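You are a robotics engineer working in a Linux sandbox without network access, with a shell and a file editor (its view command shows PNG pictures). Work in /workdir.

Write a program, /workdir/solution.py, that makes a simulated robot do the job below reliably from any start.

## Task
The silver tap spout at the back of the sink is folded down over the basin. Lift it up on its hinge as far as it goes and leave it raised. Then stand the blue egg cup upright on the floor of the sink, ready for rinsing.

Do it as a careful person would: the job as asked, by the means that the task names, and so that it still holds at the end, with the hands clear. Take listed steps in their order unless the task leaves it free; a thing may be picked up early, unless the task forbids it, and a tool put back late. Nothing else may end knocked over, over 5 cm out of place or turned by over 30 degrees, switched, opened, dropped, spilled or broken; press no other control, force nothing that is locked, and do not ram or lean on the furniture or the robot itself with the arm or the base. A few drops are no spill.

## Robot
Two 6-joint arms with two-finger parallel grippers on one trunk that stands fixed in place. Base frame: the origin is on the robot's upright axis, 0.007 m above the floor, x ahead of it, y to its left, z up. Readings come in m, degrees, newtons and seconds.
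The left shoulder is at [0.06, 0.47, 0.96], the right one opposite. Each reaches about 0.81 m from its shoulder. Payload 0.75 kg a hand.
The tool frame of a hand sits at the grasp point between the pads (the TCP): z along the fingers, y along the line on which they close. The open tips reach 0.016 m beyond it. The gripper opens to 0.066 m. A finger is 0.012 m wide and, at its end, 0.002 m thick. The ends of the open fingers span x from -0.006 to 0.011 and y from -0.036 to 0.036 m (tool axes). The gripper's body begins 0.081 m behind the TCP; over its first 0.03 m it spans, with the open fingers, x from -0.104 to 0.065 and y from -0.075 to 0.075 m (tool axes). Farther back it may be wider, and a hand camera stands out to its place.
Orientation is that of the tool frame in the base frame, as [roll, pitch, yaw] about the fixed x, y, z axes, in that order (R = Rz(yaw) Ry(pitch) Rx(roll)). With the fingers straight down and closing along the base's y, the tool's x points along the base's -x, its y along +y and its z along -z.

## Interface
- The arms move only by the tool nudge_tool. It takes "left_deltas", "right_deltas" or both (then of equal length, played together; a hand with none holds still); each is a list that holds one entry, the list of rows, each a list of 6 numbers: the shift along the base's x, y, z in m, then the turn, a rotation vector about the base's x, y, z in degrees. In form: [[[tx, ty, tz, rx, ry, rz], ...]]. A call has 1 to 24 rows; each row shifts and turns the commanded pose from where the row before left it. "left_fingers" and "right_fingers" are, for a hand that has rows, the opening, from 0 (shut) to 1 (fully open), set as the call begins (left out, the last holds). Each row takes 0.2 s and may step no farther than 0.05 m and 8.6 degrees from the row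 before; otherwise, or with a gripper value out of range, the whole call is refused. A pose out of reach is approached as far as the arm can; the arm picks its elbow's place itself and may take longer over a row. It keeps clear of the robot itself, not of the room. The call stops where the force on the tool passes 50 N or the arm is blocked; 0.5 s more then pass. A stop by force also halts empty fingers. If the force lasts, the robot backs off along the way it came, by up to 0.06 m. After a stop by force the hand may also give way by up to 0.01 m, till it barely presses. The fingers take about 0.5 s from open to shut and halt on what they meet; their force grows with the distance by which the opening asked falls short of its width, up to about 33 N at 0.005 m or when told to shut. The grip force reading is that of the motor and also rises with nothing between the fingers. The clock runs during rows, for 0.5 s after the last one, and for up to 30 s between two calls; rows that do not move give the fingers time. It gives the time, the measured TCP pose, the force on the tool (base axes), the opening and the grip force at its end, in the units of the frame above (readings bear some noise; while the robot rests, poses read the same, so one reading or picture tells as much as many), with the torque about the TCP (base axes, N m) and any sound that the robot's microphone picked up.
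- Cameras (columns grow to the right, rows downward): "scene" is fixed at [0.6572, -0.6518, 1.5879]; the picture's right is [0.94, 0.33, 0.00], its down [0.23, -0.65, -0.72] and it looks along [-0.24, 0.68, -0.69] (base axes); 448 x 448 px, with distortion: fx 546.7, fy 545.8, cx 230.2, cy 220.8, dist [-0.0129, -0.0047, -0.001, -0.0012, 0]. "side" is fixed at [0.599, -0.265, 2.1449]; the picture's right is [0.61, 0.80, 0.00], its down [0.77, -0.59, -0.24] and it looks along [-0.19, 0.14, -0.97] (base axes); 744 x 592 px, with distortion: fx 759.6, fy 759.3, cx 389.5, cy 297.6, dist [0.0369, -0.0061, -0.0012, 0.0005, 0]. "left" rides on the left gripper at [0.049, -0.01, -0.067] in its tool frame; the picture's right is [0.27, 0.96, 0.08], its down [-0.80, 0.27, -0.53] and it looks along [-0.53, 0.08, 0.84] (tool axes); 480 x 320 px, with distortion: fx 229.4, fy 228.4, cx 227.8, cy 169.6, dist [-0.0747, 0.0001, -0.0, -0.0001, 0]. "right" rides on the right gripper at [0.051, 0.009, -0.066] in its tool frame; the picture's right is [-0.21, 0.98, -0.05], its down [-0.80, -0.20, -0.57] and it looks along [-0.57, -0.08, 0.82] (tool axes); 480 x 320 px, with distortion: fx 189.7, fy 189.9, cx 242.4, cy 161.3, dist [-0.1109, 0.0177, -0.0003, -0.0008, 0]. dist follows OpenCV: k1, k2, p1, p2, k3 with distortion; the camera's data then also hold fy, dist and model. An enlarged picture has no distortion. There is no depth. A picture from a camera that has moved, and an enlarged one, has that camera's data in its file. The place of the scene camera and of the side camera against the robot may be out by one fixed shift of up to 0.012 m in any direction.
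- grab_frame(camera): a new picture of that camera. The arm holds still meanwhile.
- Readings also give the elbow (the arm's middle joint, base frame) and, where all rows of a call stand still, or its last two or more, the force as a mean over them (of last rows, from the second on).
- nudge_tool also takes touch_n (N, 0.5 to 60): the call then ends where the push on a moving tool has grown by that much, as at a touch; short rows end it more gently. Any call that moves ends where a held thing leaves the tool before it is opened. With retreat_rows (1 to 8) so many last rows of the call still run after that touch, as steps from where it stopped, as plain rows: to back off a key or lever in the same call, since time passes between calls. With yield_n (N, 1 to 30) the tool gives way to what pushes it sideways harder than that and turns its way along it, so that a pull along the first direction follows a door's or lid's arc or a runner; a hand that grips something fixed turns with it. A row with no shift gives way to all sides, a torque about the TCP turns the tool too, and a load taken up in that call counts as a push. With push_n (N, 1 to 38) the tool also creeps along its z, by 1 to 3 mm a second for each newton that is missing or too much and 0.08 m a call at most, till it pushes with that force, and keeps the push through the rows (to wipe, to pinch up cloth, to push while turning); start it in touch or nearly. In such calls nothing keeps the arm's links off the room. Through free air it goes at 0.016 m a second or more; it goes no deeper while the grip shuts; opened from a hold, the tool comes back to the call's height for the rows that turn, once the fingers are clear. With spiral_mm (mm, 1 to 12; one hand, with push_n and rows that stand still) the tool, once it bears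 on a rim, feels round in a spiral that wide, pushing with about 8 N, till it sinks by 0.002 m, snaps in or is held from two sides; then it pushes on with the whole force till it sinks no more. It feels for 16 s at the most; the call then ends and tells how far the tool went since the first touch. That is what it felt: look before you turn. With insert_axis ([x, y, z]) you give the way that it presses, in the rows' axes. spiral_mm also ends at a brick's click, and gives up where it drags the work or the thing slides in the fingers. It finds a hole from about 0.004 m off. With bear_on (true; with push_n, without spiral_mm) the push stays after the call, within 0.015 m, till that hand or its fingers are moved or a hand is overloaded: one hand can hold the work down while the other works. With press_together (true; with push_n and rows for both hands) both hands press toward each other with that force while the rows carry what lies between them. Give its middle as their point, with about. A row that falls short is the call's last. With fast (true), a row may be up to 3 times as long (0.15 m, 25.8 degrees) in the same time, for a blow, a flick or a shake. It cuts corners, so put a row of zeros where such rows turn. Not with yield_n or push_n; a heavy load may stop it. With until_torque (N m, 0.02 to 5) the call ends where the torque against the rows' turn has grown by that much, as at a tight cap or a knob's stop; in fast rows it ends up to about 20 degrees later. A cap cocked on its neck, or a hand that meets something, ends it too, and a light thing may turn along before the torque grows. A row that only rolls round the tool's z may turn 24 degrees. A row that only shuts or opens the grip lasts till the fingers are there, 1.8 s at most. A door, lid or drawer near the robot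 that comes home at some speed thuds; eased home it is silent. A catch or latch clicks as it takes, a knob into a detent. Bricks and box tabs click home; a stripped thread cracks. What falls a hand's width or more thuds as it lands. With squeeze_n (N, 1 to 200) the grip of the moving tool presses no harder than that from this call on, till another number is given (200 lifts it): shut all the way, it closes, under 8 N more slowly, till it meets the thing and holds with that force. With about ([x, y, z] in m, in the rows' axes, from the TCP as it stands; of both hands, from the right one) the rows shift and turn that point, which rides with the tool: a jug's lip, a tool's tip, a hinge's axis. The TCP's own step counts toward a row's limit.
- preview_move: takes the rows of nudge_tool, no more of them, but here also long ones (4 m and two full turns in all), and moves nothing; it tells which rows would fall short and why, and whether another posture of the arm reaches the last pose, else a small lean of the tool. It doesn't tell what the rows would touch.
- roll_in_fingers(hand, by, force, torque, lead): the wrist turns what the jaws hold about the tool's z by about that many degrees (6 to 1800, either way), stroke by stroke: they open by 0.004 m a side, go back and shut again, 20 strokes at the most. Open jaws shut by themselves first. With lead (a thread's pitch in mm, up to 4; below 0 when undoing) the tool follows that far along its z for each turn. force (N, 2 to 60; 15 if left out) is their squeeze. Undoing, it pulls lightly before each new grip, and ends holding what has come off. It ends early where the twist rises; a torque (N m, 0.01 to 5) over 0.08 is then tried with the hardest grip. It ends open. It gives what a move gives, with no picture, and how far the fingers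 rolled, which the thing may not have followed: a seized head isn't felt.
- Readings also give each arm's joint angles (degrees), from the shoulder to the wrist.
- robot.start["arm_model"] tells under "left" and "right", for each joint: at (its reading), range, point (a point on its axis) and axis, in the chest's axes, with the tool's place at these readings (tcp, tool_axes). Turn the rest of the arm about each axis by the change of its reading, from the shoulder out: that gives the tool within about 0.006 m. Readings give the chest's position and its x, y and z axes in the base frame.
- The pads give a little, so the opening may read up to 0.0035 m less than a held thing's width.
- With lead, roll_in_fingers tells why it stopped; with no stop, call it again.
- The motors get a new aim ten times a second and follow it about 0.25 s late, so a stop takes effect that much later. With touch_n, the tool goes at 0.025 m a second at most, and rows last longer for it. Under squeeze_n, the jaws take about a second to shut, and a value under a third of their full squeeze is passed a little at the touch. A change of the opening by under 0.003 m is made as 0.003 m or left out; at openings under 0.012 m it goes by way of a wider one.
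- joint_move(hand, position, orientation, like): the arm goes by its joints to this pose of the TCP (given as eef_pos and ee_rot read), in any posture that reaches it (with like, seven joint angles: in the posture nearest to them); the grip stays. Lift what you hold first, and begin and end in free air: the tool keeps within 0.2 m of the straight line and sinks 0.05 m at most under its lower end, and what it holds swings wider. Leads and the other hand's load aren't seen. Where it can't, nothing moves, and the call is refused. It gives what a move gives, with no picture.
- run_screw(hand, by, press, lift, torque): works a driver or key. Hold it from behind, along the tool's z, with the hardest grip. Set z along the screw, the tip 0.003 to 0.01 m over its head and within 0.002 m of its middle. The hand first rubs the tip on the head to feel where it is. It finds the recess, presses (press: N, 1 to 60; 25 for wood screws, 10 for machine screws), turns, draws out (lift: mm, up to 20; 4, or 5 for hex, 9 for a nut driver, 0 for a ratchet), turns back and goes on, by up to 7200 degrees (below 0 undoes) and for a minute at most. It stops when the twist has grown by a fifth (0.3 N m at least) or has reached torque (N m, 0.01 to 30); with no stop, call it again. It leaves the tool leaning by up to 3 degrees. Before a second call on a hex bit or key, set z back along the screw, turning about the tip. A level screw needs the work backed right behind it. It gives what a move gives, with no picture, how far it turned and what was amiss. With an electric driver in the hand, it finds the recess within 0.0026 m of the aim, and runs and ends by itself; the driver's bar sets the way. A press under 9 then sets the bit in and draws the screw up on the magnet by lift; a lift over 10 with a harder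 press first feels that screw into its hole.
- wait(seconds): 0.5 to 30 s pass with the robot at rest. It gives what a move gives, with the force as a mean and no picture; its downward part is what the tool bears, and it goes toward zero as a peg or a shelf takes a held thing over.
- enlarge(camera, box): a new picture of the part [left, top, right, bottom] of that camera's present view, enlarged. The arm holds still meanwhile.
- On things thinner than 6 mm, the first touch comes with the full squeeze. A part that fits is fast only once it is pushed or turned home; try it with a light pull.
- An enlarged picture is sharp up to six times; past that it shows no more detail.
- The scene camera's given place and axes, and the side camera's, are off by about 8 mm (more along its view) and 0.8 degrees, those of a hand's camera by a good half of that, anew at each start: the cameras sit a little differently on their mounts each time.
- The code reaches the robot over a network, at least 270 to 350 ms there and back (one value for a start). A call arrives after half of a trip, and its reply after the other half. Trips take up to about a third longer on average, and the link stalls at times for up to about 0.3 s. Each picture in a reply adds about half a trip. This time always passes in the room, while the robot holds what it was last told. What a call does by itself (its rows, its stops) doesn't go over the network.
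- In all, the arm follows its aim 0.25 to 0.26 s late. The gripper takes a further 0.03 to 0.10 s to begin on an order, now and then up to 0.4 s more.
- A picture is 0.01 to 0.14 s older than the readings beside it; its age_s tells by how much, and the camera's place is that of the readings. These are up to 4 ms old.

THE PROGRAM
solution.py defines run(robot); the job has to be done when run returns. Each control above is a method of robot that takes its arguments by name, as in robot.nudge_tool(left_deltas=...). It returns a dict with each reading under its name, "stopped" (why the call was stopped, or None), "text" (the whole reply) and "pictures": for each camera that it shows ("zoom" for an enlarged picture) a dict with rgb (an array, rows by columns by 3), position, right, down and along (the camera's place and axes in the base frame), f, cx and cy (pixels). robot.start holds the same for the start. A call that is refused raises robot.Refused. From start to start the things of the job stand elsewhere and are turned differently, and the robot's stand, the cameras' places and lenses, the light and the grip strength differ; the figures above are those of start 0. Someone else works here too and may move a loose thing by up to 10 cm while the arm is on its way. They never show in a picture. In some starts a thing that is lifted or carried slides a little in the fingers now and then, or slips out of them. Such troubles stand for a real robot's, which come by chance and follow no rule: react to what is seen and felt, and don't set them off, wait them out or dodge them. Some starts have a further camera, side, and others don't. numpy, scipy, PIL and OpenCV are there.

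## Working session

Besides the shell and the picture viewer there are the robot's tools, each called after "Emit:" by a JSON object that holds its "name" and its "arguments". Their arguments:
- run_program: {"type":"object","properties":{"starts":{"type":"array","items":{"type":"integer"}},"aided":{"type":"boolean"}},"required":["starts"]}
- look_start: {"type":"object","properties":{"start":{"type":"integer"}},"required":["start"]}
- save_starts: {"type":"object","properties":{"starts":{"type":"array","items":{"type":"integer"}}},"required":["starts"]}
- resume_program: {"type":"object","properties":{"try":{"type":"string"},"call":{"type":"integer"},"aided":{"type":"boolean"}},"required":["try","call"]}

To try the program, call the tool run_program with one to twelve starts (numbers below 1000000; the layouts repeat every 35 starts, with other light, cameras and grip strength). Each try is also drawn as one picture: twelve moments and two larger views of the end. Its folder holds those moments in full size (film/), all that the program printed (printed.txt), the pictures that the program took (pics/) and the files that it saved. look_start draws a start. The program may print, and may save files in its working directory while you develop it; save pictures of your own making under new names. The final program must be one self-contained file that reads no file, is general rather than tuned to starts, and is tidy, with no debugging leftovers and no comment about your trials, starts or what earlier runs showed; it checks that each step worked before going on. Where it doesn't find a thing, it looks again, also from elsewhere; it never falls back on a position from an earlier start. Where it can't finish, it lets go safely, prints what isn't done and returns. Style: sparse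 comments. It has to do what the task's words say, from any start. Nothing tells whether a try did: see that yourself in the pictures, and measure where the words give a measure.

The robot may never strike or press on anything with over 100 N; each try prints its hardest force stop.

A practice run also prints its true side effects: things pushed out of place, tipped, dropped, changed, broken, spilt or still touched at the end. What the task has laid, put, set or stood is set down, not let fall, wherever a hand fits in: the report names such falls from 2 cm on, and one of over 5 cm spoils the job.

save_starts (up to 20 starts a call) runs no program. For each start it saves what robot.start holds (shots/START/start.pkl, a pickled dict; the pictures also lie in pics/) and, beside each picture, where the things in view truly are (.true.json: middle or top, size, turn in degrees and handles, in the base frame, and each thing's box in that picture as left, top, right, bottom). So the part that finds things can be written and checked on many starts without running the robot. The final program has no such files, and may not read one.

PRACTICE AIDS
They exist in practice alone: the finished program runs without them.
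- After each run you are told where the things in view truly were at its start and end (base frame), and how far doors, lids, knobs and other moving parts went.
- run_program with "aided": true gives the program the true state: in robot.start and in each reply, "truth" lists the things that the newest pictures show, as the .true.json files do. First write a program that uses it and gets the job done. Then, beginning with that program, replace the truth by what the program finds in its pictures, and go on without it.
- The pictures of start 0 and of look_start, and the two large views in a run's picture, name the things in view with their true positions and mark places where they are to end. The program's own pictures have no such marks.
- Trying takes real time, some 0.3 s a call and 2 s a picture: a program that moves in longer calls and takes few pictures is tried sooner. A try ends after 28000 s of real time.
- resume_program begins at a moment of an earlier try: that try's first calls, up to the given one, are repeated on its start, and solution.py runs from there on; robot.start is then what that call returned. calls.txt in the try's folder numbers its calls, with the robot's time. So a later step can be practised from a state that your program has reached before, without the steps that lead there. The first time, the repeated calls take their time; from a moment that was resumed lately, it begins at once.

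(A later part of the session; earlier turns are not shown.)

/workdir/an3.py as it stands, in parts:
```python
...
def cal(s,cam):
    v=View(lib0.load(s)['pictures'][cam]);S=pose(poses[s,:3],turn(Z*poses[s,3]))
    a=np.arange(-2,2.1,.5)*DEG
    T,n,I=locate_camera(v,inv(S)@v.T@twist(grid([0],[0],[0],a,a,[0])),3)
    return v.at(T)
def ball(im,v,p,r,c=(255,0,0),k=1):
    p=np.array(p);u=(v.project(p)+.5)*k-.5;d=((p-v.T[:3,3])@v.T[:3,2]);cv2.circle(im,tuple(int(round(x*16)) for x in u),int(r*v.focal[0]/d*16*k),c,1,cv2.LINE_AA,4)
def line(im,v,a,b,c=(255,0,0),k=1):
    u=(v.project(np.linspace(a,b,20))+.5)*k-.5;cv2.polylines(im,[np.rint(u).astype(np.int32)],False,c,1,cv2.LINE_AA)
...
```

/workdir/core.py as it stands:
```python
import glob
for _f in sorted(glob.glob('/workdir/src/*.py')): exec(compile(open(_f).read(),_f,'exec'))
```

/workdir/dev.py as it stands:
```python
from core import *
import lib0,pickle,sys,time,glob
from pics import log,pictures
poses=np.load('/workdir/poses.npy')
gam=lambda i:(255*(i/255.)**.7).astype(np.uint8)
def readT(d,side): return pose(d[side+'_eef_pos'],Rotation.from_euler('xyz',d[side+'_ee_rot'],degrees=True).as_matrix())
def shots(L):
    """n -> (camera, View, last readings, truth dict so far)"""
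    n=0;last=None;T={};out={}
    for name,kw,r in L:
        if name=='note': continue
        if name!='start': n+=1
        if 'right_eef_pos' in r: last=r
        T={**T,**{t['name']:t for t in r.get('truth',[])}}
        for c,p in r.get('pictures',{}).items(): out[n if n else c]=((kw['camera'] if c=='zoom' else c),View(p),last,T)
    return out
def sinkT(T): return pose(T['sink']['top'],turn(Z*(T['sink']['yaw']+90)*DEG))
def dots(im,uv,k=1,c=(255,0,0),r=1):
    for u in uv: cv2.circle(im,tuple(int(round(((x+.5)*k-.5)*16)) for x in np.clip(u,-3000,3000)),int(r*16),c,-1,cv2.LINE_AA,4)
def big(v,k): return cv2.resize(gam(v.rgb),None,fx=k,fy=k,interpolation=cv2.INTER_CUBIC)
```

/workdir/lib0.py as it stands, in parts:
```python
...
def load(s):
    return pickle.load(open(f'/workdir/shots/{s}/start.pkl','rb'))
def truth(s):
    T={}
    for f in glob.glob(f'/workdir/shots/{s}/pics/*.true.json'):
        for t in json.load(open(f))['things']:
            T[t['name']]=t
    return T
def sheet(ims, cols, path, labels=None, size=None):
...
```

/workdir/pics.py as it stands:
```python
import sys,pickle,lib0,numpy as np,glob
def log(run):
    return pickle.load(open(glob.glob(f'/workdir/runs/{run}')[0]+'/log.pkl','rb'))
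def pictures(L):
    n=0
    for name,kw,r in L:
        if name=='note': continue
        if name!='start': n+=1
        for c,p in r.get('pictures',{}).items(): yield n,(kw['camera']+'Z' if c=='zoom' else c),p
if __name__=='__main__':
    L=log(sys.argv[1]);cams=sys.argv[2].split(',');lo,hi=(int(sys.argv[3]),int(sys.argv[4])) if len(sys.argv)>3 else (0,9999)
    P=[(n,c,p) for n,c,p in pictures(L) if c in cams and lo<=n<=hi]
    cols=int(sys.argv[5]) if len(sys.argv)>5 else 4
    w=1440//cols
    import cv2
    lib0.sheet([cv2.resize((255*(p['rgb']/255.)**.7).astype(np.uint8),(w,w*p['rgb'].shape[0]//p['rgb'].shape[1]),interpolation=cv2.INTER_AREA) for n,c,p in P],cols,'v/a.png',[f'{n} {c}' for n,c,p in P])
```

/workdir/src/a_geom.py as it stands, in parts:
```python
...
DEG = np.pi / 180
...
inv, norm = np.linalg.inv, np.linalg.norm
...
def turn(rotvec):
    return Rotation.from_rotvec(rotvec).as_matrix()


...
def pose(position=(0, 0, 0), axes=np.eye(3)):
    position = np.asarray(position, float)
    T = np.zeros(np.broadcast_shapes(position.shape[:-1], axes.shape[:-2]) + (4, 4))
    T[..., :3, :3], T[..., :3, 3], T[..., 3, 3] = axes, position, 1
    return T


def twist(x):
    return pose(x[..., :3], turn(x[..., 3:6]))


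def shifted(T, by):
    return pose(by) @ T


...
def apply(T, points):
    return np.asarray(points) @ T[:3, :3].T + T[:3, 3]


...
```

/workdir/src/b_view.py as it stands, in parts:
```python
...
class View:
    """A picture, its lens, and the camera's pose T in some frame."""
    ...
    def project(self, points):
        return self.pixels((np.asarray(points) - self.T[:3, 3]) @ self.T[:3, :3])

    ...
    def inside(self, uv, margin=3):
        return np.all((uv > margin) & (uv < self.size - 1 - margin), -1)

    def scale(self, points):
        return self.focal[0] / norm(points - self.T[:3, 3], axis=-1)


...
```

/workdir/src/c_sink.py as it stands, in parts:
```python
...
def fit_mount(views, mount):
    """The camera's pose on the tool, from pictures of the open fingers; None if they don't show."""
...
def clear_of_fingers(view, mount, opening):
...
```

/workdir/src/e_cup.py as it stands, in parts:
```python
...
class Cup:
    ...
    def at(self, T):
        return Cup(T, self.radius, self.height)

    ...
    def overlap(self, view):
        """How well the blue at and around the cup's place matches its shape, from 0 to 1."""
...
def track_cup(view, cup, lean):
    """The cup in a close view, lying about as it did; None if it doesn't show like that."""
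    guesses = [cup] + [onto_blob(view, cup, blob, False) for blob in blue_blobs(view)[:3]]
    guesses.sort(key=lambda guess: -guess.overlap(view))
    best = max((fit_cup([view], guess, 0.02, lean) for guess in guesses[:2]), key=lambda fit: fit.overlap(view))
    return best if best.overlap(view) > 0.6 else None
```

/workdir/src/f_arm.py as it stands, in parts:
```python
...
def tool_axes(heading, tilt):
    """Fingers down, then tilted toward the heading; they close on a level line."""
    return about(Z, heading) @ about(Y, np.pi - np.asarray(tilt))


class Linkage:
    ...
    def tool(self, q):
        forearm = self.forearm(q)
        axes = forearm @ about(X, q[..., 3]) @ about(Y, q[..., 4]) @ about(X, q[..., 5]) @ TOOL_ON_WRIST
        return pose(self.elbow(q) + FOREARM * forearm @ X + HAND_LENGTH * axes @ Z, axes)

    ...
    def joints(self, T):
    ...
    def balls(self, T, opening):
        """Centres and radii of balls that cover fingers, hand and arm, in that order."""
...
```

Emit:
{"name": "run_program", "arguments": {"starts": [0,3,12,7], "aided": true}}

```text
start 0: the program ran to its end; ended at 221 s after 130 calls; force stops 0; side effects: none; picture: runs/007_start0/film.png
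truly, at the start (base frame, m): tap spout middle [0.656, -0.254, 0.887], turned to 52.0 degrees (shut 0.0, open 52.0); egg cup middle [0.359, 0.012, 0.894], turned 178.0 degrees; sink top [0.533, -0.224, 0.747], turned -89.0 degrees; right igniter button middle [0.443, 0.168, 0.859], slid to -0.0 (shut 0.0, open 0.003); right hob knob middle [0.425, 0.204, 0.86], turned to 0.0 degrees (shut 0.0, open 150.0); sink plug middle [0.544, -0.229, 0.755], turned -114.0 degrees; pan support middle [0.575, 0.292, 0.885], turned -89.0 degrees; plug chain middle [0.615, -0.275, 0.77]; hand shower middle [0.695, -0.089, 0.914], turned -90.0 degrees; left hob knob middle [0.423, 0.379, 0.86], turned to 0.0 degrees (shut 0.0, open 150.0)
truly, at the end (base frame, m): tap spout middle [0.656, -0.254, 0.887], turned to 52.0 degrees (shut 0.0, open 52.0); egg cup middle [0.522, -0.146, 0.778], turned -173.0 degrees; sink top [0.533, -0.224, 0.747], turned -89.0 degrees; hand shower middle [0.695, -0.089, 0.914], turned -90.0 degrees; sink plug middle [0.544, -0.229, 0.755], turned -114.0 degrees; plug chain middle [0.615, -0.275, 0.77]; shower valve knob middle [0.742, -0.147, 0.886], turned to 0.0 degrees (shut 0.0, open 90.0); tap knob middle [0.748, -0.325, 0.889], turned to -0.0 degrees (shut 0.0, open 90.0); cutlery drawer middle [0.479, -0.236, 0.665], slid to 0.0 (shut 0.0, open 0.31); left hob knob middle [0.423, 0.379, 0.86], turned to 0.0 degrees (shut 0.0, open 150.0); left igniter button middle [0.441, 0.414, 0.859], slid to -0.0 (shut 0.0, open 0.003); wire clip middle [0.524, 0.355, 0.856], turned -89.0 degrees; right igniter button middle [0.443, 0.168, 0.859], slid to -0.0 (shut 0.0, open 0.003); right hob knob middle [0.425, 0.204, 0.86], turned to 0.0 degrees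 (shut 0.0, open 150.0); pan support middle [0.575, 0.292, 0.885], turned -89.0 degrees; draining board middle [0.57, 0.688, 0.868], turned -96.0 degrees
truly, parts that move: tap spout turns from 0 (shut) to 52 (open) degrees: 52 at the start, 52 to 52 on the way, 52 at the end; right igniter button slides from 0 (shut) to 3 (open) mm: -0 at the start, -0 to -0 on the way, -0 at the end; right hob knob turns from 0 (shut) to 150 (open) degrees: 0 at the start, 0 to 0 on the way, 0 at the end; left hob knob turns from 0 (shut) to 150 (open) degrees: 0 at the start, 0 to 0 on the way, 0 at the end; left igniter button slides from 0 (shut) to 3 (open) mm: -0 at the start, -0 to -0 on the way, -0 at the end; cutlery drawer slides from 0 (shut) to 310 (open) mm: 0 at the start, 0 to 0 on the way, 0 at the end; tap knob turns from 0 (shut) to 90 (open) degrees: -0 at the start, -0 to -0 on the way, -0 at the end; shower valve knob turns from 0 (shut) to 90 (open) degrees: 0 at the start, 0 to 0 on the way, 0 at the end

start 3: the program ran to its end; ended at 203 s after 128 calls; force stops 0; side effects: none; picture: runs/007_start3/film.png
truly, at the start (base frame, m): tap spout middle [0.644, -0.128, 0.896], turned to 52.0 degrees (shut 0.0, open 52.0); egg cup middle [0.335, 0.148, 0.905], turned -91.0 degrees; sink top [0.52, -0.102, 0.756], turned -88.0 degrees; right igniter button middle [0.418, 0.288, 0.868], slid to -0.0 (shut 0.0, open 0.003); right hob knob middle [0.399, 0.322, 0.869], turned to 0.0 degrees (shut 0.0, open 150.0); sink plug middle [0.531, -0.106, 0.764], turned -113.0 degrees; hand shower middle [0.678, 0.038, 0.923], turned -88.0 degrees; plug chain middle [0.604, -0.15, 0.779]; cutlery drawer middle [0.467, -0.115, 0.674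], slid to 0.0 (shut 0.0, open 0.31)
truly, at the end (base frame, m): tap spout middle [0.644, -0.128, 0.896], turned to 52.0 degrees (shut 0.0, open 52.0); egg cup middle [0.507, -0.042, 0.789], turned -137.0 degrees; sink top [0.52, -0.102, 0.756], turned -88.0 degrees; sink plug middle [0.531, -0.106, 0.764], turned -113.0 degrees; hand shower middle [0.678, 0.038, 0.923], turned -88.0 degrees; plug chain middle [0.604, -0.15, 0.779]; shower valve knob middle [0.727, -0.018, 0.895], turned to 0.0 degrees (shut 0.0, open 90.0); tap knob middle [0.739, -0.195, 0.898], turned to -0.0 degrees (shut 0.0, open 90.0); left hob knob middle [0.391, 0.497, 0.869], turned to 0.0 degrees (shut 0.0, open 150.0); cutlery drawer middle [0.467, -0.115, 0.674], slid to 0.0 (shut 0.0, open 0.31); left igniter button middle [0.408, 0.533, 0.868], slid to -0.0 (shut 0.0, open 0.003); right hob knob middle [0.399, 0.322, 0.869], turned to 0.0 degrees (shut 0.0, open 150.0); wire clip middle [0.493, 0.476, 0.865], turned -88.0 degrees; pan support middle [0.546, 0.416, 0.894], turned -88.0 degrees; right igniter button middle [0.418, 0.288, 0.868], slid to -0.0 (shut 0.0, open 0.003)
truly, parts that move: tap spout turns from 0 (shut) to 52 (open) degrees: 52 at the start, 52 to 52 on the way, 52 at the end; right igniter button slides from 0 (shut) to 3 (open) mm: -0 at the start, -0 to -0 on the way, -0 at the end; right hob knob turns from 0 (shut) to 150 (open) degrees: 0 at the start, 0 to 0 on the way, 0 at the end; cutlery drawer slides from 0 (shut) to 310 (open) mm: 0 at the start, 0 to 0 on the way, 0 at the end; left hob knob turns from 0 (shut) to 150 (open) degrees: 0 at the start, 0 to 0 on the way, 0 at the end; left igniter button slides from 0 (shut) to 3 (open) mm: -0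 at the start, -0 to -0 on the way, -0 at the end; tap knob turns from 0 (shut) to 90 (open) degrees: -0 at the start, -0 to -0 on the way, -0 at the end; shower valve knob turns from 0 (shut) to 90 (open) degrees: 0 at the start, 0 to 0 on the way, 0 at the end

start 12: the program ran to its end; ended at 210 s after 132 calls; force stops 0; side effects: none; picture: runs/007_start12/film.png
truly, at the start (base frame, m): tap spout middle [0.655, -0.133, 0.902], turned to 52.0 degrees (shut 0.0, open 52.0); egg cup middle [0.373, 0.103, 0.908], turned 91.0 degrees; sink top [0.529, -0.113, 0.762], turned -85.0 degrees; right igniter button middle [0.407, 0.271, 0.875], slid to -0.0 (shut 0.0, open 0.003); right hob knob middle [0.386, 0.304, 0.875], turned to 0.0 degrees (shut 0.0, open 150.0); sink plug middle [0.541, -0.117, 0.77], turned -110.0 degrees; hand shower middle [0.679, 0.035, 0.929], turned -85.0 degrees; plug chain middle [0.616, -0.156, 0.786]; pan support middle [0.528, 0.405, 0.9], turned -85.0 degrees; cutlery drawer middle [0.477, -0.129, 0.681], slid to 0.0 (shut 0.0, open 0.31); left hob knob middle [0.37, 0.479, 0.875], turned to 0.0 degrees (shut 0.0, open 150.0)
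truly, at the end (base frame, m): tap spout middle [0.655, -0.133, 0.902], turned to 52.0 degrees (shut 0.0, open 52.0); egg cup middle [0.527, -0.062, 0.792], turned 99.0 degrees; sink top [0.529, -0.113, 0.762], turned -85.0 degrees; sink plug middle [0.541, -0.117, 0.77], turned -110.0 degrees; hand shower middle [0.679, 0.035, 0.929], turned -85.0 degrees; plug chain middle [0.616, -0.156, 0.786]; shower valve knob middle [0.731, -0.019, 0.901], turned to 0.0 degrees (shut 0.0, open 90.0); left hob knob middle [0.37, 0.479, 0.875], turned to 0.0 degrees (shut 0.0, open 150.0); left igniter button middle [0.385, 0.516, 0.875], slid to -0.0 (shut 0.0, open 0.003); tap knob middle [0.752, -0.195, 0.905], turned to -0.0 degrees (shut 0.0, open 90.0); wire clip middle [0.473, 0.463, 0.871], turned -85.0 degrees; cutlery drawer middle [0.477, -0.129, 0.681], slid to 0.0 (shut 0.0, open 0.31); pan support middle [0.528, 0.405, 0.9], turned -85.0 degrees; right hob knob middle [0.386, 0.304, 0.875], turned to 0.0 degrees (shut 0.0, open 150.0); right igniter button middle [0.407, 0.271, 0.875], slid to -0.0 (shut 0.0, open 0.003)
truly, parts that move: tap spout turns from 0 (shut) to 52 (open) degrees: 52 at the start, 52 to 52 on the way, 52 at the end; right igniter button slides from 0 (shut) to 3 (open) mm: -0 at the start, -0 to -0 on the way, -0 at the end; right hob knob turns from 0 (shut) to 150 (open) degrees: 0 at the start, 0 to 0 on the way, 0 at the end; cutlery drawer slides from 0 (shut) to 310 (open) mm: 0 at the start, 0 to 0 on the way, 0 at the end; left hob knob turns from 0 (shut) to 150 (open) degrees: 0 at the start, 0 to 0 on the way, 0 at the end; left igniter button slides from 0 (shut) to 3 (open) mm: -0 at the start, -0 to -0 on the way, -0 at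 the end; tap knob turns from 0 (shut) to 90 (open) degrees: -0 at the start, -0 to -0 on the way, -0 at the end; shower valve knob turns from 0 (shut) to 90 (open) degrees: 0 at the start, 0 to 0 on the way, 0 at the end

start 7: the program ran to its end; ended at 209 s after 129 calls; force stops 0; side effects: none; picture: runs/007_start7/film.png
truly, at the start (base frame, m): tap spout middle [0.653, -0.201, 0.898], turned to 52.0 degrees (shut 0.0, open 52.0); egg cup middle [0.366, 0.061, 0.903], turned -78.0 degrees; sink top [0.53, -0.167, 0.758], turned -91.0 degrees; right igniter button middle [0.453, 0.228, 0.871], slid to -0.0 (shut 0.0, open 0.003); right hob knob middle [0.436, 0.264, 0.871], turned to 0.0 degrees (shut 0.0, open 150.0); sink plug middle [0.541, -0.172, 0.766], turned -116.0 degrees; plug chain middle [0.612, -0.221, 0.782]; tap knob middle [0.743, -0.274, 0.901], turned to -0.0 degrees (shut 0.0, open 90.0); hand shower middle [0.696, -0.037, 0.925], turned -91.0 degrees; cutlery drawer middle [0.476, -0.178, 0.677], slid to 0.0 (shut 0.0, open 0.31)
truly, at the end (base frame, m): tap spout middle [0.653, -0.201, 0.898], turned to 52.0 degrees (shut 0.0, open 52.0); egg cup middle [0.52, -0.103, 0.787], turned -68.0 degrees; sink top [0.53, -0.167, 0.758], turned -91.0 degrees; sink plug middle [0.541, -0.172, 0.766], turned -116.0 degrees; hand shower middle [0.696, -0.037, 0.925], turned -91.0 degrees; plug chain middle [0.612, -0.221, 0.782]; shower valve knob middle [0.742, -0.096, 0.897], turned to 0.0 degrees (shut 0.0, open 90.0); tap knob middle [0.743, -0.274, 0.901], turned to -0.0 degrees (shut 0.0, open 90.0); cutlery drawer middle [0.476, -0.178, 0.677], slid to 0.0 (shut 0.0, open 0.31); left hob knob middle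 [0.439, 0.439, 0.871], turned to 0.0 degrees (shut 0.0, open 150.0); left igniter button middle [0.458, 0.474, 0.871], slid to -0.0 (shut 0.0, open 0.003); right hob knob middle [0.436, 0.264, 0.871], turned to 0.0 degrees (shut 0.0, open 150.0); wire clip middle [0.54, 0.411, 0.867], turned -91.0 degrees; right igniter button middle [0.453, 0.228, 0.871], slid to -0.0 (shut 0.0, open 0.003); pan support middle [0.588, 0.348, 0.896], turned -91.0 degrees
truly, parts that move: tap spout turns from 0 (shut) to 52 (open) degrees: 52 at the start, 52 to 52 on the way, 52 at the end; right igniter button slides from 0 (shut) to 3 (open) mm: -0 at the start, -0 to -0 on the way, -0 at the end; right hob knob turns from 0 (shut) to 150 (open) degrees: 0 at the start, 0 to 0 on the way, 0 at the end; tap knob turns from 0 (shut) to 90 (open) degrees: -0 at the start, -0 to -0 on the way, -0 at the end; cutlery drawer slides from 0 (shut) to 310 (open) mm: 0 at the start, 0 to 0 on the way, 0 at the end; left hob knob turns from 0 (shut) to 150 (open) degrees: 0 at the start, 0 to 0 on the way, 0 at the end; left igniter button slides from 0 (shut) to 3 (open) mm: -0 at the start, -0 to -0 on the way, -0 at the end; shower valve knob turns from 0 (shut) to 90 (open) degrees: 0 at the start, 0 to 0 on the way, 0 at the end
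```

```bash
cd /workdir && cat > posture.py <<'EOF'
from dev import *
from scipy.optimize import least_squares
OUT={}
for s in (0,3,12,7):
    L=log(f'007_start{s}');P=shots(L);c,v,l,T=P[3];S=sinkT(T);m=fit_mount([v],inv(readT(l,'right'))@v.T)
    lk=Linkage(np.array([.06,-.47,.96]));rows=[];n=0;e=T['egg cup']
    held=Cup(inv(pose(.28*e['size'][2]*Z,tool_axes(0,48*DEG))@pose(.004*Z)),e['size'][0]/2,e['size'][2])
    for i,(name,kw,r) in enumerate(L):
        if name not in('note','start'): n+=1
        if name=='note' and kw[0] in('pose','lifted','over','low','shut'):
            k=n if kw[0]=='pose' else n+1
            c,v,l,T=P[k];v=v.at(m);v.clear=clear_of_fingers(v,m,l['right_grip_width'])
            h=track_cup(v,held,.2)
            if h is None: print('lost',k);continue
            rows.append((readT(l,'right'),h.centre,np.array(T['egg cup']['centre']),h.axis,T['egg cup']['tilt'],l['right_grip_width'],h.overlap(v)))
    OUT[s]=[np.array(x) for x in zip(*rows)]
    Tr,hc,tc,ax,tilt,w,ov=OUT[s]
    print(s,e['size'],'in hand',hc[0]*1e3,hc[1]*1e3,hc[-1]*1e3,'sd',hc.std(0)*1e3,'axis',np.arctan2(-ax[[0,1,5,-1],0],-ax[[0,1,5,-1],2])/DEG,'w',w[[0,-1]],'ov',ov.min().round(2))
pickle.dump(OUT,open('posture.pkl','wb'))
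EOF
python3 posture.py
cat > t.py <<'EOF'
from dev import *
from scipy.optimize import least_squares
lk=Linkage(np.array([.06,-.47,.96]))
for s,(Tr,hc,tc,ax,tilt,w,ov) in pickle.load(open('posture.pkl','rb')).items():
    from scipy.ndimage import median_filter
    hc=median_filter(hc,(7,1),mode='nearest')
    q=lk.joints(Tr);at=lambda T:T[:,:3,3]+np.einsum('nij,nj->ni',T[:,:3,:3],hc)
    tl=lambda T:np.arccos(np.einsum('nj,nj->n',T[:,2,:3],ax))/DEG
    e=(tc-at(Tr))*1e3;print(s,'mean',e.mean(0).round(1),'sd',e.std(0).round(1),'max',norm(e,axis=1).max().round(1))
    for nm,k,f in (('joints',6,lambda x:lk.tool(q+x*DEG)),('joints+t',9,lambda x:shifted(lk.tool(q+x[:6]*DEG),x[6:]*1e-3)),('tool6+t',9,lambda x:shifted(Tr@twist(np.r_[x[:3]*1e-3,x[3:6]*DEG]),x[6:]*1e-3))):
        o=least_squares(lambda x:np.r_[((tc-at(f(x)))*1e3).ravel(),(tl(f(x))-tilt)*.3,x*.1],np.zeros(k))
        print('   ',nm,o.x.round(1),'rms',((tc-at(f(o.x)))*1e3).std(0).round(1))
EOF
python3 t.py; grep -h -E "seen|down|relax|open" runs/007_start3/notes.txt | cut -c1-150
```

```text
0 [0.048, 0.048, 0.063] in hand [14.5813  1.1262  8.4892] [14.5732  1.0748  8.5708] [14.6837  0.463   8.1088] sd [0.208  0.2724 0.5907] axis [50.1206 50.3164 49.3461 50.1458] w [0.0426 0.0422] ov 0.86
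3 [0.051, 0.051, 0.066] in hand [13.5981 -0.0544  8.4771] [13.8755 -0.0691  7.6875] [  7.0245  -0.3543 -19.8407] sd [ 2.6194  0.4144 10.2771] axis [49.4994 48.1503 44.3409 26.0031] w [0.0442 0.036 ] ov 0.89
12 [0.05, 0.05, 0.061] in hand [12.7904 -0.0813  5.678 ] [12.6638  0.2061  6.1742] [12.8853 -0.0614  5.786 ] sd [0.2027 0.1747 1.0444] axis [49.2719 50.0273 49.3053 49.4781] w [0.0433 0.0432] ov 0.81
7 [0.05, 0.05, 0.057] in hand [10.593  -1.1909  4.4248] [10.5911 -0.9136  4.7378] [10.6826 -0.7066  4.6322] sd [0.163  0.3651 1.2952] axis [51.2572 52.1473 57.9061 52.3235] w [0.0418 0.0418] ov 0.64
0 mean [-0.6  4.1  0.9] sd [2.6 3.2 3.1] max 14.8
    joints [ 1.3 -0.3  0.4 -2.6 -1.2 -0.7] rms [0.7 0.9 0.7]
    joints+t [ 0.8 -0.  -0.2 -2.8 -1.2 -1.3 -4.5  2.7 -1.4] rms [0.4 0.4 0.5]
    tool6+t [-2.   1.8 -2.9 -8.  -3.5 -7.1 -1.   2.7 -1.9] rms [2.  3.4 3. ]
3 mean [ 1.7 -0.6 -0.8] sd [1.6 1.7 1.7] max 6.6
    joints [ 0.3  0.4 -0.5 -1.6  0.6  0.5] rms [1.  1.  0.9]
    joints+t [ 0.6 -0.2  0.1 -1.7  0.7  0.3  3.6  0.9 -2.3] rms [0.9 0.6 0.7]
    tool6+t [-1.  -0.3  1.5  2.7 -0.2  5.7  0.9 -1.9  0.1] rms [1.5 1.5 1.7]
12 mean [-1.3  0.6  2. ] sd [0.8 0.6 1.1] max 4.5
    joints [ 0.1 -0.4  0.3  0.4 -0.4 -1.6] rms [0.5 0.6 0.8]
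    joints+t [-0.1 -0.  -0.3  0.4 -0.3 -1.1 -2.8 -0.8 -0.7] rms [0.5 0.5 0.7]
    tool6+t [ 0.1 -1.3 -1.5  8.5 -1.9  6.7 -1.4  1.3  1.1] rms [0.6 0.6 1.1]
7 mean [-1.8 -0.1  1.8] sd [2.  2.4 2.6] max 8.5
    joints [-0.4 -1.1  1.4  1.5 -1.6  0.1] rms [0.7 0.8 1.4]
    joints+t [-0.5 -0.3  0.5  1.6 -1.6  0.7 -3.7 -2.2  1.9] rms [0.6 0.6 1. ]
    tool6+t [ 1.  -0.9 -5.6  5.3 -4.7  3.5 -0.1  1.7 -1.9] rms [1.7 1.7 2.4]
[9] seen [-0.1753  0.2593  0.1489] 0.918595153825211 true [-0.1762  0.2563  0.149 ]
[11] seen [-0.1755  0.2573  0.1496] 0.9359809372517871 true [-0.1762  0.2563  0.149 ]
[13] seen [-0.1756  0.2561  0.1498] 0.9213724993669283 true [-0.1762  0.2563  0.149 ]
[102] down z0=0.0503 [-0.0085  0.0706  0.0677] lead [-2.6 12.1  4.6] [0.6 0.1 0.1] F [-11.5, -9.2, 5.7] w 0.036 16.5
[104] down z0=0.0503 [-0.0089  0.0708  0.0649] lead [-2.2 12.   3.9] [ 0.6 -0.   0. ] F [-12.0, -10.3, 5.6] w 0.036 16.2
[106] down z0=0.0503 [-0.0077  0.0718  0.0644] lead [-3.4 10.9  0.9] [ 0.3  0.4 -0. ] F [-1.6, -1.2, 5.3] w 0.036 16.6
[108] down z0=0.0503 [-0.0078  0.0718  0.0618] lead [-3.3 10.9 -0. ] [ 0.2  0.4 -0.1] F [-1.1, -1.2, 4.1] w 0.036 16.6
[110] down z0=0.0503 [-0.0079  0.0715  0.0569] lead [-3.2 11.2  1.4] [ 0.3  0.4 -0. ] F [-4.5, -3.6, 5.1] w 0.036 16.5
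[112] down z0=0.0503 [-0.008   0.0714  0.0533] lead [-3.1 11.3  1.5] [0.3 0.4 0. ] F [-3.6, -3.9, 5.0] w 0.036 16.4
[114] down z0=0.0503 [-0.0079  0.0715  0.0496] lead [-3.2 11.2  1.7] [0.3 0.4 0. ] F [-3.2, -2.7, 4.9] w 0.036 16.5
[116] down z0=0.0503 [-0.0077  0.0713  0.0463] lead [-3.4 11.4  1.5] [ 0.3  0.4 -0. ] F [-2.1, -3.8, 4.4] w 0.036 17.0
[118] down z0=0.0503 [-0.009   0.0708  0.0405] lead [-2.1 12.   3.8] [ 0.5  0.1 -0. ] F [-10.0, -8.0, 5.9] w 0.036 16.4
[120] down z0=0.0503 [-0.0092  0.0705  0.0364] lead [-1.8 12.3  4.4] [0.5 0.  0. ] F [-10.6, -8.6, 6.6] w 0.036 16.3
[121] relax [-0.0032  0.063   0.0362] lead [-3.5 10.3  8.4] [ 0.6  0.4 -0.1] F [4.3, 4.7, -0.1] w 0.036 16.6
[123] open [-0.0036  0.0624  0.0355] lead [-3.1 10.9  9.1] [ 0.6  0.3 -0.2] F [1.6, 2.8, -0.9] w 0.066 0.1
```

```bash
cd /workdir
grep -h ODD runs/007_start*/notes.txt | cut -c1-200; cat > t.py <<'EOF'
from dev import *
Tr,hc,tc,ax,tilt,w,ov=pickle.load(open('posture.pkl','rb'))[3]
for i in range(len(w)):
    if i==0 or norm(hc[i]-hc[i-1])>.0015: print(i,(hc[i]*1e3).round(1),(np.arctan2(-ax[i,0],-ax[i,2])/DEG).round(),w[i],'down in tool',-Tr[i,2,:3].round(2))
L=log('007_start0');P=shots(L)
for n in range(100,130):
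    if n in P: c,v,l,T=P[n];print(n,round(l['right_eef_pos'][2]-.747,4),l['right_ft_force'],T['egg cup']['foot_top_z'],T['egg cup']['tilt'],T['egg cup']['centre'],l['right_grip_width'])
EOF
python3 t.py; grep -c . runs/007_start3/calls.txt; grep -B1 -A1 ODD runs/007_start3/notes.txt | cut -c1-150;  python3 pics.py 007_start3 right 84 126 6
```

```text
[125] ODD {'the right upper arm leant on something, up to 13 N': ''}
[127] ODD {'the right forearm leant on something, up to 9 N': ''}
0 [13.6 -0.1  8.5] 49.0 0.0442 down in tool [ 0.74 -0.    0.67]
2 [13.5  0.4  5.1] 46.0 0.0428 down in tool [ 0.62 -0.01  0.78]
4 [13.6  0.4  5. ] 45.0 0.0428 down in tool [ 0.39 -0.02  0.92]
7 [12.  -0.   2.6] 42.0 0.0422 down in tool [ 0.42 -0.    0.91]
8 [11.2  0.1  4.6] 47.0 0.0422 down in tool [0.71 0.02 0.71]
9 [ 9.1 -0.1 -0. ] 40.0 0.0411 down in tool [-0.1  -0.02  0.99]
11 [ 7.8 -0.2 -0.7] 39.0 0.0408 down in tool [-0.14 -0.01  0.99]
12 [ 6.2 -0.9 -0. ] 40.0 0.0401 down in tool [0.64 0.   0.77]
13 [ 7.1 -0.4 -2.1] 36.0 0.0401 down in tool [0.57 0.01 0.82]
17 [ 5.4 -1.1  1.4] 38.0 0.0401 down in tool [0.89 0.02 0.46]
18 [ 6.2 -0.5 -0.1] 35.0 0.0401 down in tool [ 0.46 -0.01  0.89]
19 [ 7.2  0.  -2.4] 31.0 0.0401 down in tool [ 0.1  -0.02  0.99]
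20 [ 9.2 -0.2 -1.6] 30.0 0.0398 down in tool [0.92 0.02 0.39]
21 [ 7.3 -0.7 -5.1] 36.0 0.0388 down in tool [0.73 0.02 0.69]
24 [ 6.8 -0.9 -9.4] 34.0 0.0381 down in tool [0.89 0.01 0.46]
25 [  7.3  -0.7 -14.9] 29.0 0.0374 down in tool [0.74 0.   0.67]
26 [  6.5  -0.7 -19.7] 26.0 0.0364 down in tool [0.48 0.   0.88]
34 [  7.4  -0.8 -20.1] 25.0 0.036 down in tool [0.31 0.   0.95]
102 0.0627 [-12.7, -6.5, 6.4] [0.756, 0.821] 4 [0.512, -0.153, 0.789] 0.0422
104 0.0601 [-13.5, -7.7, 6.1] [0.753, 0.819] 3 [0.512, -0.153, 0.786] 0.0422
106 0.0568 [-13.2, -6.7, 7.6] [0.749, 0.815] 3 [0.512, -0.152, 0.782] 0.0422
108 0.0544 [-10.4, -5.8, 6.5] [0.746, 0.812] 4 [0.512, -0.152, 0.779] 0.0422
110 0.0533 [-13.6, -6.5, 9.4] [0.746, 0.812] 3 [0.513, -0.151, 0.779] 0.0422
112 0.0532 [-10.8, -7.1, 10.4] [0.746, 0.812] 3 [0.515, -0.15, 0.779] 0.0422
114 0.0533 [-12.2, -6.8, 12.4] [0.746, 0.812] 3 [0.516, -0.149, 0.779] 0.0422
116 0.0533 [-12.1, -6.9, 15.0] [0.746, 0.812] 3 [0.517, -0.148, 0.779] 0.0422
118 0.0536 [-12.0, -6.1, 17.1] [0.746, 0.812] 3 [0.518, -0.148, 0.779] 0.0422
120 0.0534 [-12.3, -6.2, 18.8] [0.746, 0.812] 3 [0.52, -0.147, 0.779] 0.0422
122 0.0535 [-12.5, -6.4, 21.1] [0.746, 0.812] 3 [0.521, -0.146, 0.779] 0.0422
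126 0.0536 [8.1, 3.7, -1.5] [0.747, 0.809] 0 [0.522, -0.146, 0.778] 0.0661
128 0.0905 [14.6, 6.4, -9.3] [0.747, 0.809] 0 [0.522, -0.146, 0.778] 0.0661
128
[123] open [-0.0036  0.0624  0.0355] lead [-3.1 10.9  9.1] [ 0.6  0.3 -0.2] F [1.6, 2.8, -0.9] w 0.066 0.1
[125] ODD {'the right upper arm leant on something, up to 13 N': ''}
[127] ODD {'the right forearm leant on something, up to 9 N': ''}
```

View /workdir/v/a.png

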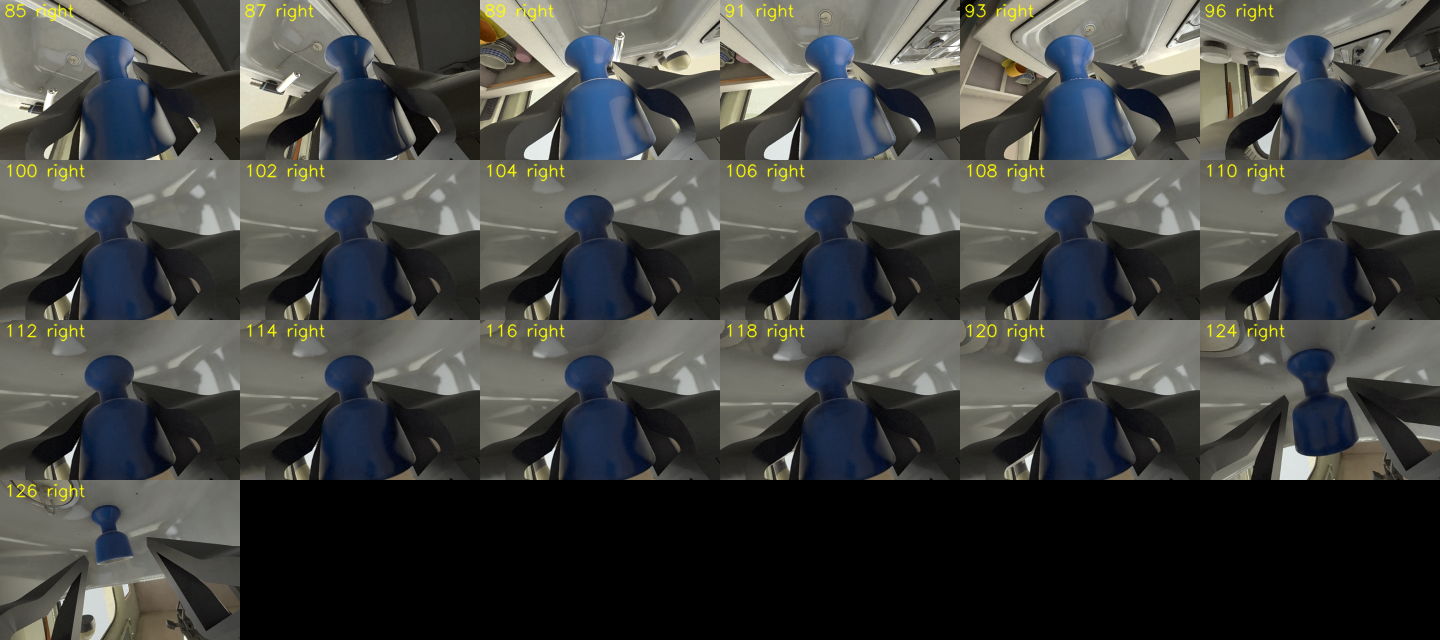

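```bash
cd /workdir && cat > t.py <<'EOF'
from dev import *
L=log('007_start3');n=0;lk=Linkage(np.array([.06,-.47,.96]))
for name,kw,r in L:
    if name in('note','start'): continue
    n+=1
    if name=='nudge_tool' and (n in(92,94,95,97,99) or n>118): print(n,r['clock'],r['right_joint angles'],(lk.joints(readT(r,'right'))/DEG).round(),r['right_ft_force'],len(kw['right_deltas'][0]))
    if n==125: print([l for l in r['text'].split('\n') if 'leant' in l]);print(np.round(kw['right_deltas'][0],3))
EOF
python3 t.py; grep -h -E "pose|over|low" runs/007_start3/notes.txt | sed 's/.*lead/lead/' | cut -c1-50 | tail -8; ls runs/007_start3/film
```

```text
92 162.9 [62.4, 7.2, 0.0, 84.4, -26.7, 81.2, 76.4] [ 62.   7.  84. -27.  81.  77.] [9.6, 14.9, 2.9] 8
94 169.1 [37.9, 30.1, 0.0, 67.5, 31.8, 52.5, -44.2] [ 38.  30.  68.  32.  53. -44.] [-15.0, -11.3, -1.6] 24
95 170.7 [35.1, 32.9, 0.0, 65.5, 39.3, 48.8, -59.2] [ 35.  33.  65.  39.  49. -59.] [-15.8, -10.0, -1.2] 4
97 174.7 [34.7, 45.5, 0.0, 79.3, 63.5, 32.5, -89.4] [ 35.  46.  79.  63.  33. -89.] [2.6, 2.1, 3.9] 13
99 177.2 [35.5, 45.7, 0.0, 78.1, 64.3, 32.2, -89.5] [ 36.  46.  78.  64.  32. -90.] [-8.5, -8.1, 4.7] 2
119 192.8 [35.5, 49.8, 0.0, 77.9, 70.0, 30.8, -96.3] [ 35.  50.  78.  70.  31. -96.] [-10.6, -8.6, 6.6] 1
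121 194.3 [34.5, 49.8, 0.0, 78.2, 71.2, 30.9, -99.1] [ 35.  50.  78.  71.  31. -99.] [4.3, 4.7, -0.1] 1
122 195.6 [34.5, 49.8, 0.0, 78.3, 71.1, 31.0, -99.0] [ 34.  50.  78.  71.  31. -99.] [0.5, 3.0, 0.2] 1
123 196.6 [34.5, 49.8, 0.0, 78.3, 71.1, 31.0, -99.0] [ 34.  50.  78.  71.  31. -99.] [1.6, 2.8, -0.9] 1
125 199.6 [31.4, 39.9, 0.0, 89.7, 72.8, 33.4, -103.2] [  31.   40.   90.   73.   34. -103.] [13.5, 11.8, -10.8] 8
['the right upper arm leant on something, up to 13 N']
[[ 0.001 -0.006  0.02   1.023 -1.353  0.055]
 [-0.002 -0.006  0.005 -0.017 -0.012 -0.001]
 [-0.002 -0.006  0.005 -0.017 -0.012 -0.001]
 [-0.002 -0.006  0.005 -0.018 -0.012 -0.001]
 [-0.002 -0.006  0.005 -0.018 -0.012 -0.001]
 [-0.002 -0.006  0.005 -0.018 -0.012 -0.001]
 [-0.002 -0.006  0.005 -0.018 -0.013 -0.   ]
 [ 0.     0.     0.     0.     0.     0.   ]]
127 202.6 [31.0, 27.5, 0.0, 85.0, 52.8, 41.0, -78.3] [ 31.  28.  85.  53.  41. -78.] [0.0, 0.8, -9.1] 8
lead [-2.  -0.3 11.4] [ 1.6 -1.2  0. ] F [13.0, 15
lead [-5.8  2.9  0.4] [ 0.1 -0.5  0.4] F [-10.6, -
lead [-3.  -2.2  7.7] [ 1.4 -1.4 -0. ] F [10.6, 14
lead [ 4.3  7.5 -0.4] [ 0.8 -0.6 -0.5] F [-14.8, -
lead [-8.3  4.  13.2] [ 2.  -1.3  0.2] F [12.4, 15
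lead [-4.5 -1.8  9.5] [ 2.  -0.6 -0.1] F [9.6, 14.
lead [-3.4  8.8  3.6] [ 0.9  0.1 -0.2] F [-15.8, -
lead [-3.  11.9  4.2] [0.6 0.1 0.2] F [-8.5, -8.1,
00_0s.png
01_13s.png
02_34s.png
03_48s.png
04_68s.png
05_82s.png
06_102s.png
07_117s.png
08_140s.png
09_157s.png
10_188s.png
11_203s.png
```

View /workdir/runs/007_start3/film.png

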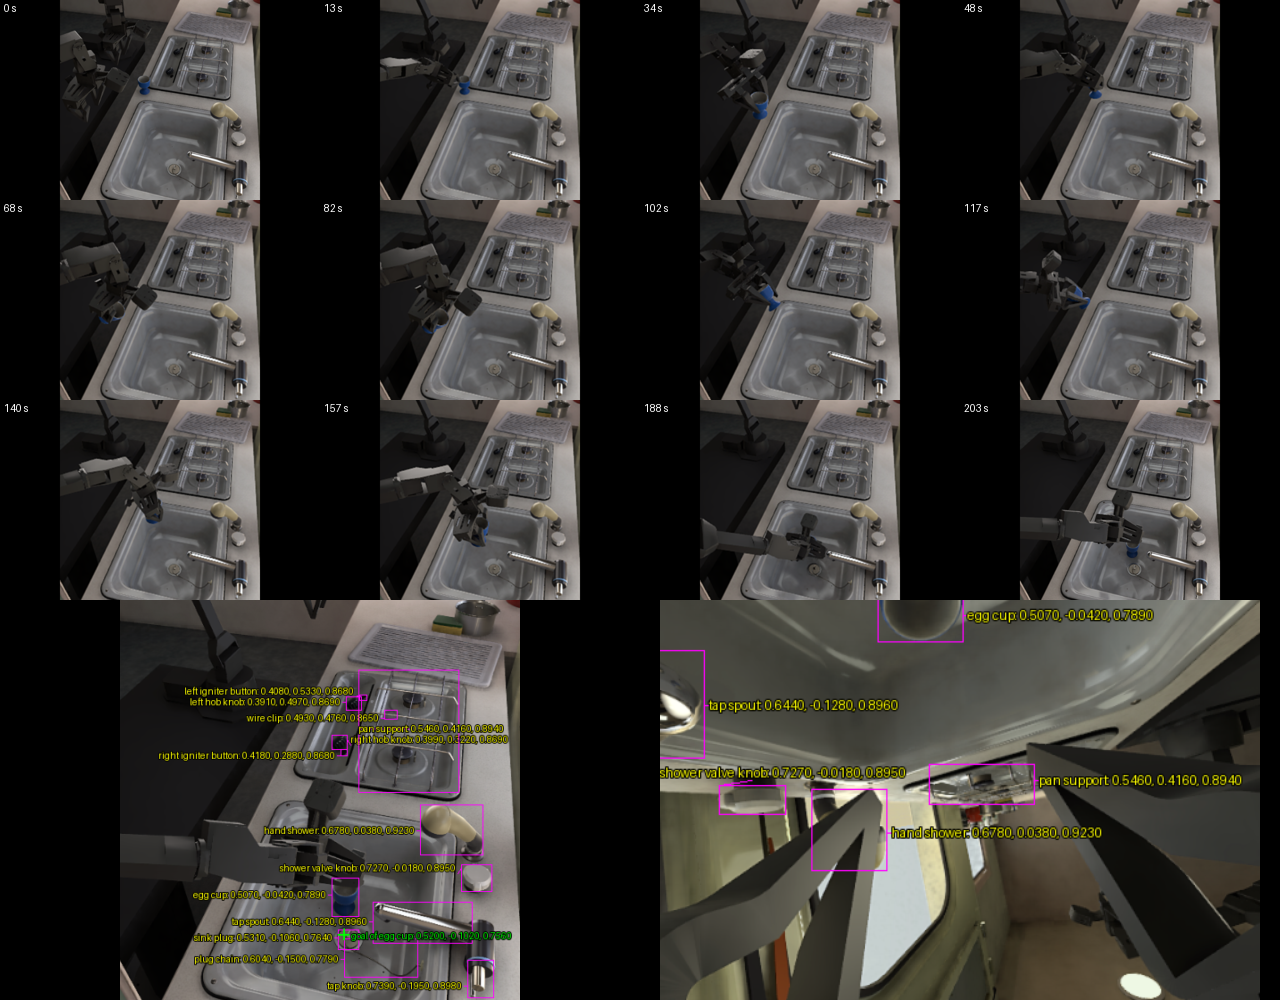

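```bash
cd /workdir
cat > t.py <<'EOF'
from dev import *
from an3 import cal,ball,line
print(sorted({k for s in range(40) for k in lib0.truth(s)}))
ims=[];lk=Linkage(np.array([.06,-.47,.96]));C=[]
for s in range(40):
    d=lib0.load(s);v=View(d['pictures']['side']);u=v.project(np.array(d['right_elbow']))
    S=pose(poses[s,:3],turn(Z*poses[s,3]))
    if v.inside(u,60) and v.inside(v.project(apply(S,[-.21,-.28,.4])),30): C.append((-v.scale(np.array(d['right_elbow'])),s))
for _,s in sorted(C)[:6]:
    d=lib0.load(s);v=cal(s,'side');S=pose(poses[s,:3],turn(Z*poses[s,3]));el=apply(inv(S),d['right_elbow']);k=900/v.scale(el)
    im=cv2.resize((255*(v.rgb/255.)**.5).astype(np.uint8),None,fx=k,fy=k,interpolation=cv2.INTER_CUBIC)
    cs,rs=lk.balls(readT(d,'right'),.066)
    for c,r in list(zip(apply(inv(S),cs),rs))[16::2]: ball(im,v,c,r,k=k)
    for x in (-.218,-.198): line(im,v,[x,-.28,.116],[x,-.28,.6],(0,255,0),k)
    ims.append(cv2.getRectSubPix(im,(480,480),tuple(v.project((el+[-.21,-.28,.35])/2)*k)))
lib0.sheet(ims,3,'v/a.png',[s for _,s in sorted(C)])
EOF
python3 t.py
```

```text
['cutlery drawer', 'draining board', 'egg cup', 'hand shower', 'left hob knob', 'left igniter button', 'pan support', 'plug chain', 'right hob knob', 'right igniter button', 'sink', 'sink plug', 'tap knob', 'tap spout', 'wire clip']Traceback (most recent call last):
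  File "/workdir/t.py", line 16, in <module>
    lib0.sheet(ims,3,'v/a.png',[s for _,s in sorted(C)])
    ~~~~~~~~~~^^^^^^^^^^^^^^^^^^^^^^^^^^^^^^^^^^^^^^^^^^
  File "/workdir/lib0.py", line 12, in sheet
    h=max(i.shape[0] for i in ims); w=max(i.shape[1] for i in ims)
ValueError: max() iterable argument is empty
```

View /workdir/v/a.png

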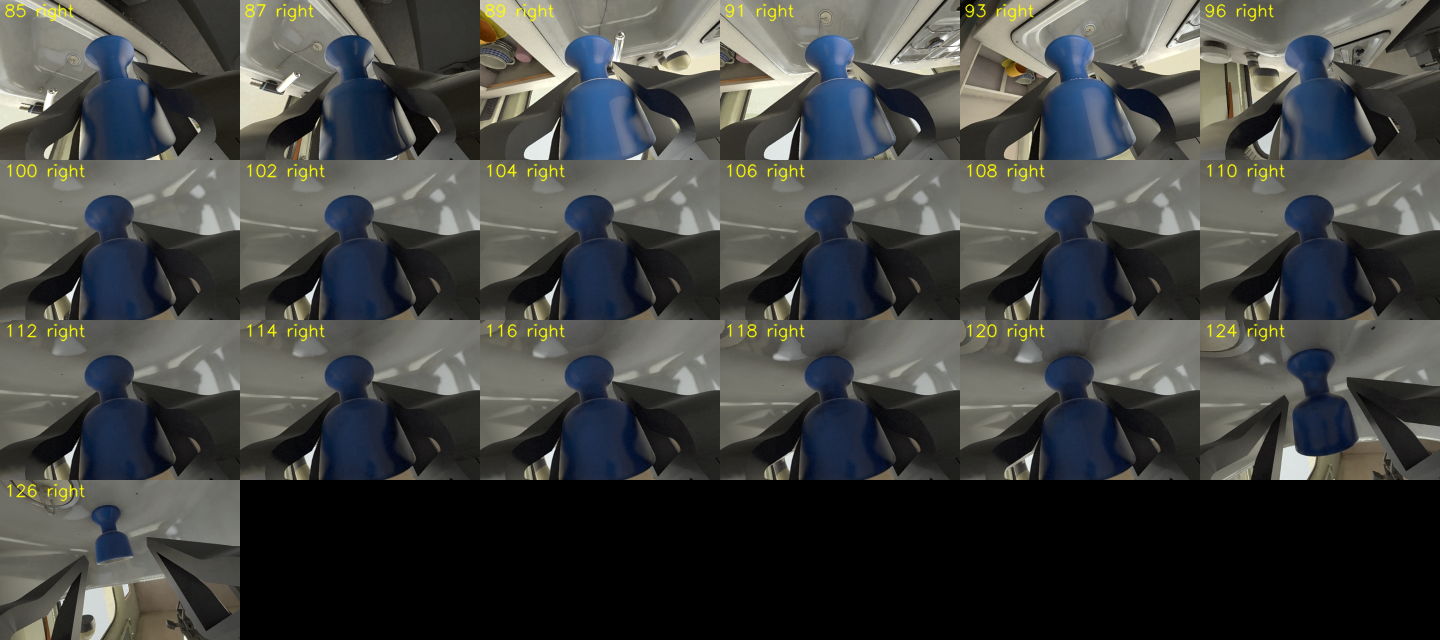

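```bash
cd /workdir && cat > t.py <<'EOF'
from dev import *
from an3 import cal,ball,line
ims=[];lk=Linkage(np.array([.06,-.47,.96]));C=[];D=[]
for s in range(40):
  for cam in('side','scene'):
    d=lib0.load(s);v=View(d['pictures'][cam]);u=v.project(np.array(d['right_elbow']))
    S=pose(poses[s,:3],turn(Z*poses[s,3]))
    if v.inside(u,20): C.append((-v.scale(np.array(d['right_elbow'])),s,cam,0))
    if v.inside(v.project(apply(S,[-.21,-.28,.45])),20): D.append((-v.scale(S[:3,3]),s,cam,1))
sel=sorted(C)[:3]+sorted(D)[:5]
for _,s,cam,w in sel:
    d=lib0.load(s);v=cal(s,cam);S=pose(poses[s,:3],turn(Z*poses[s,3]));el=apply(inv(S),d['right_elbow']);k=900/v.scale(el)
    im=cv2.resize((255*(v.rgb/255.)**.5).astype(np.uint8),None,fx=k,fy=k,interpolation=cv2.INTER_CUBIC)
    cs,rs=lk.balls(readT(d,'right'),.066)
    for c,r in list(zip(apply(inv(S),cs),rs))[16::2]: ball(im,v,c,r,k=k)
    for x in (-.218,-.198): line(im,v,[x,-.28,.116],[x,-.28,.6],(0,255,0),k)
    ims.append(cv2.getRectSubPix(im,(360,360),tuple(v.project([-.21,-.28,.33] if w else el)*k)))
lib0.sheet(ims,4,'v/a.png',[s[1] for s in sel])
EOF
python3 t.py
```

```text
(no output)
```

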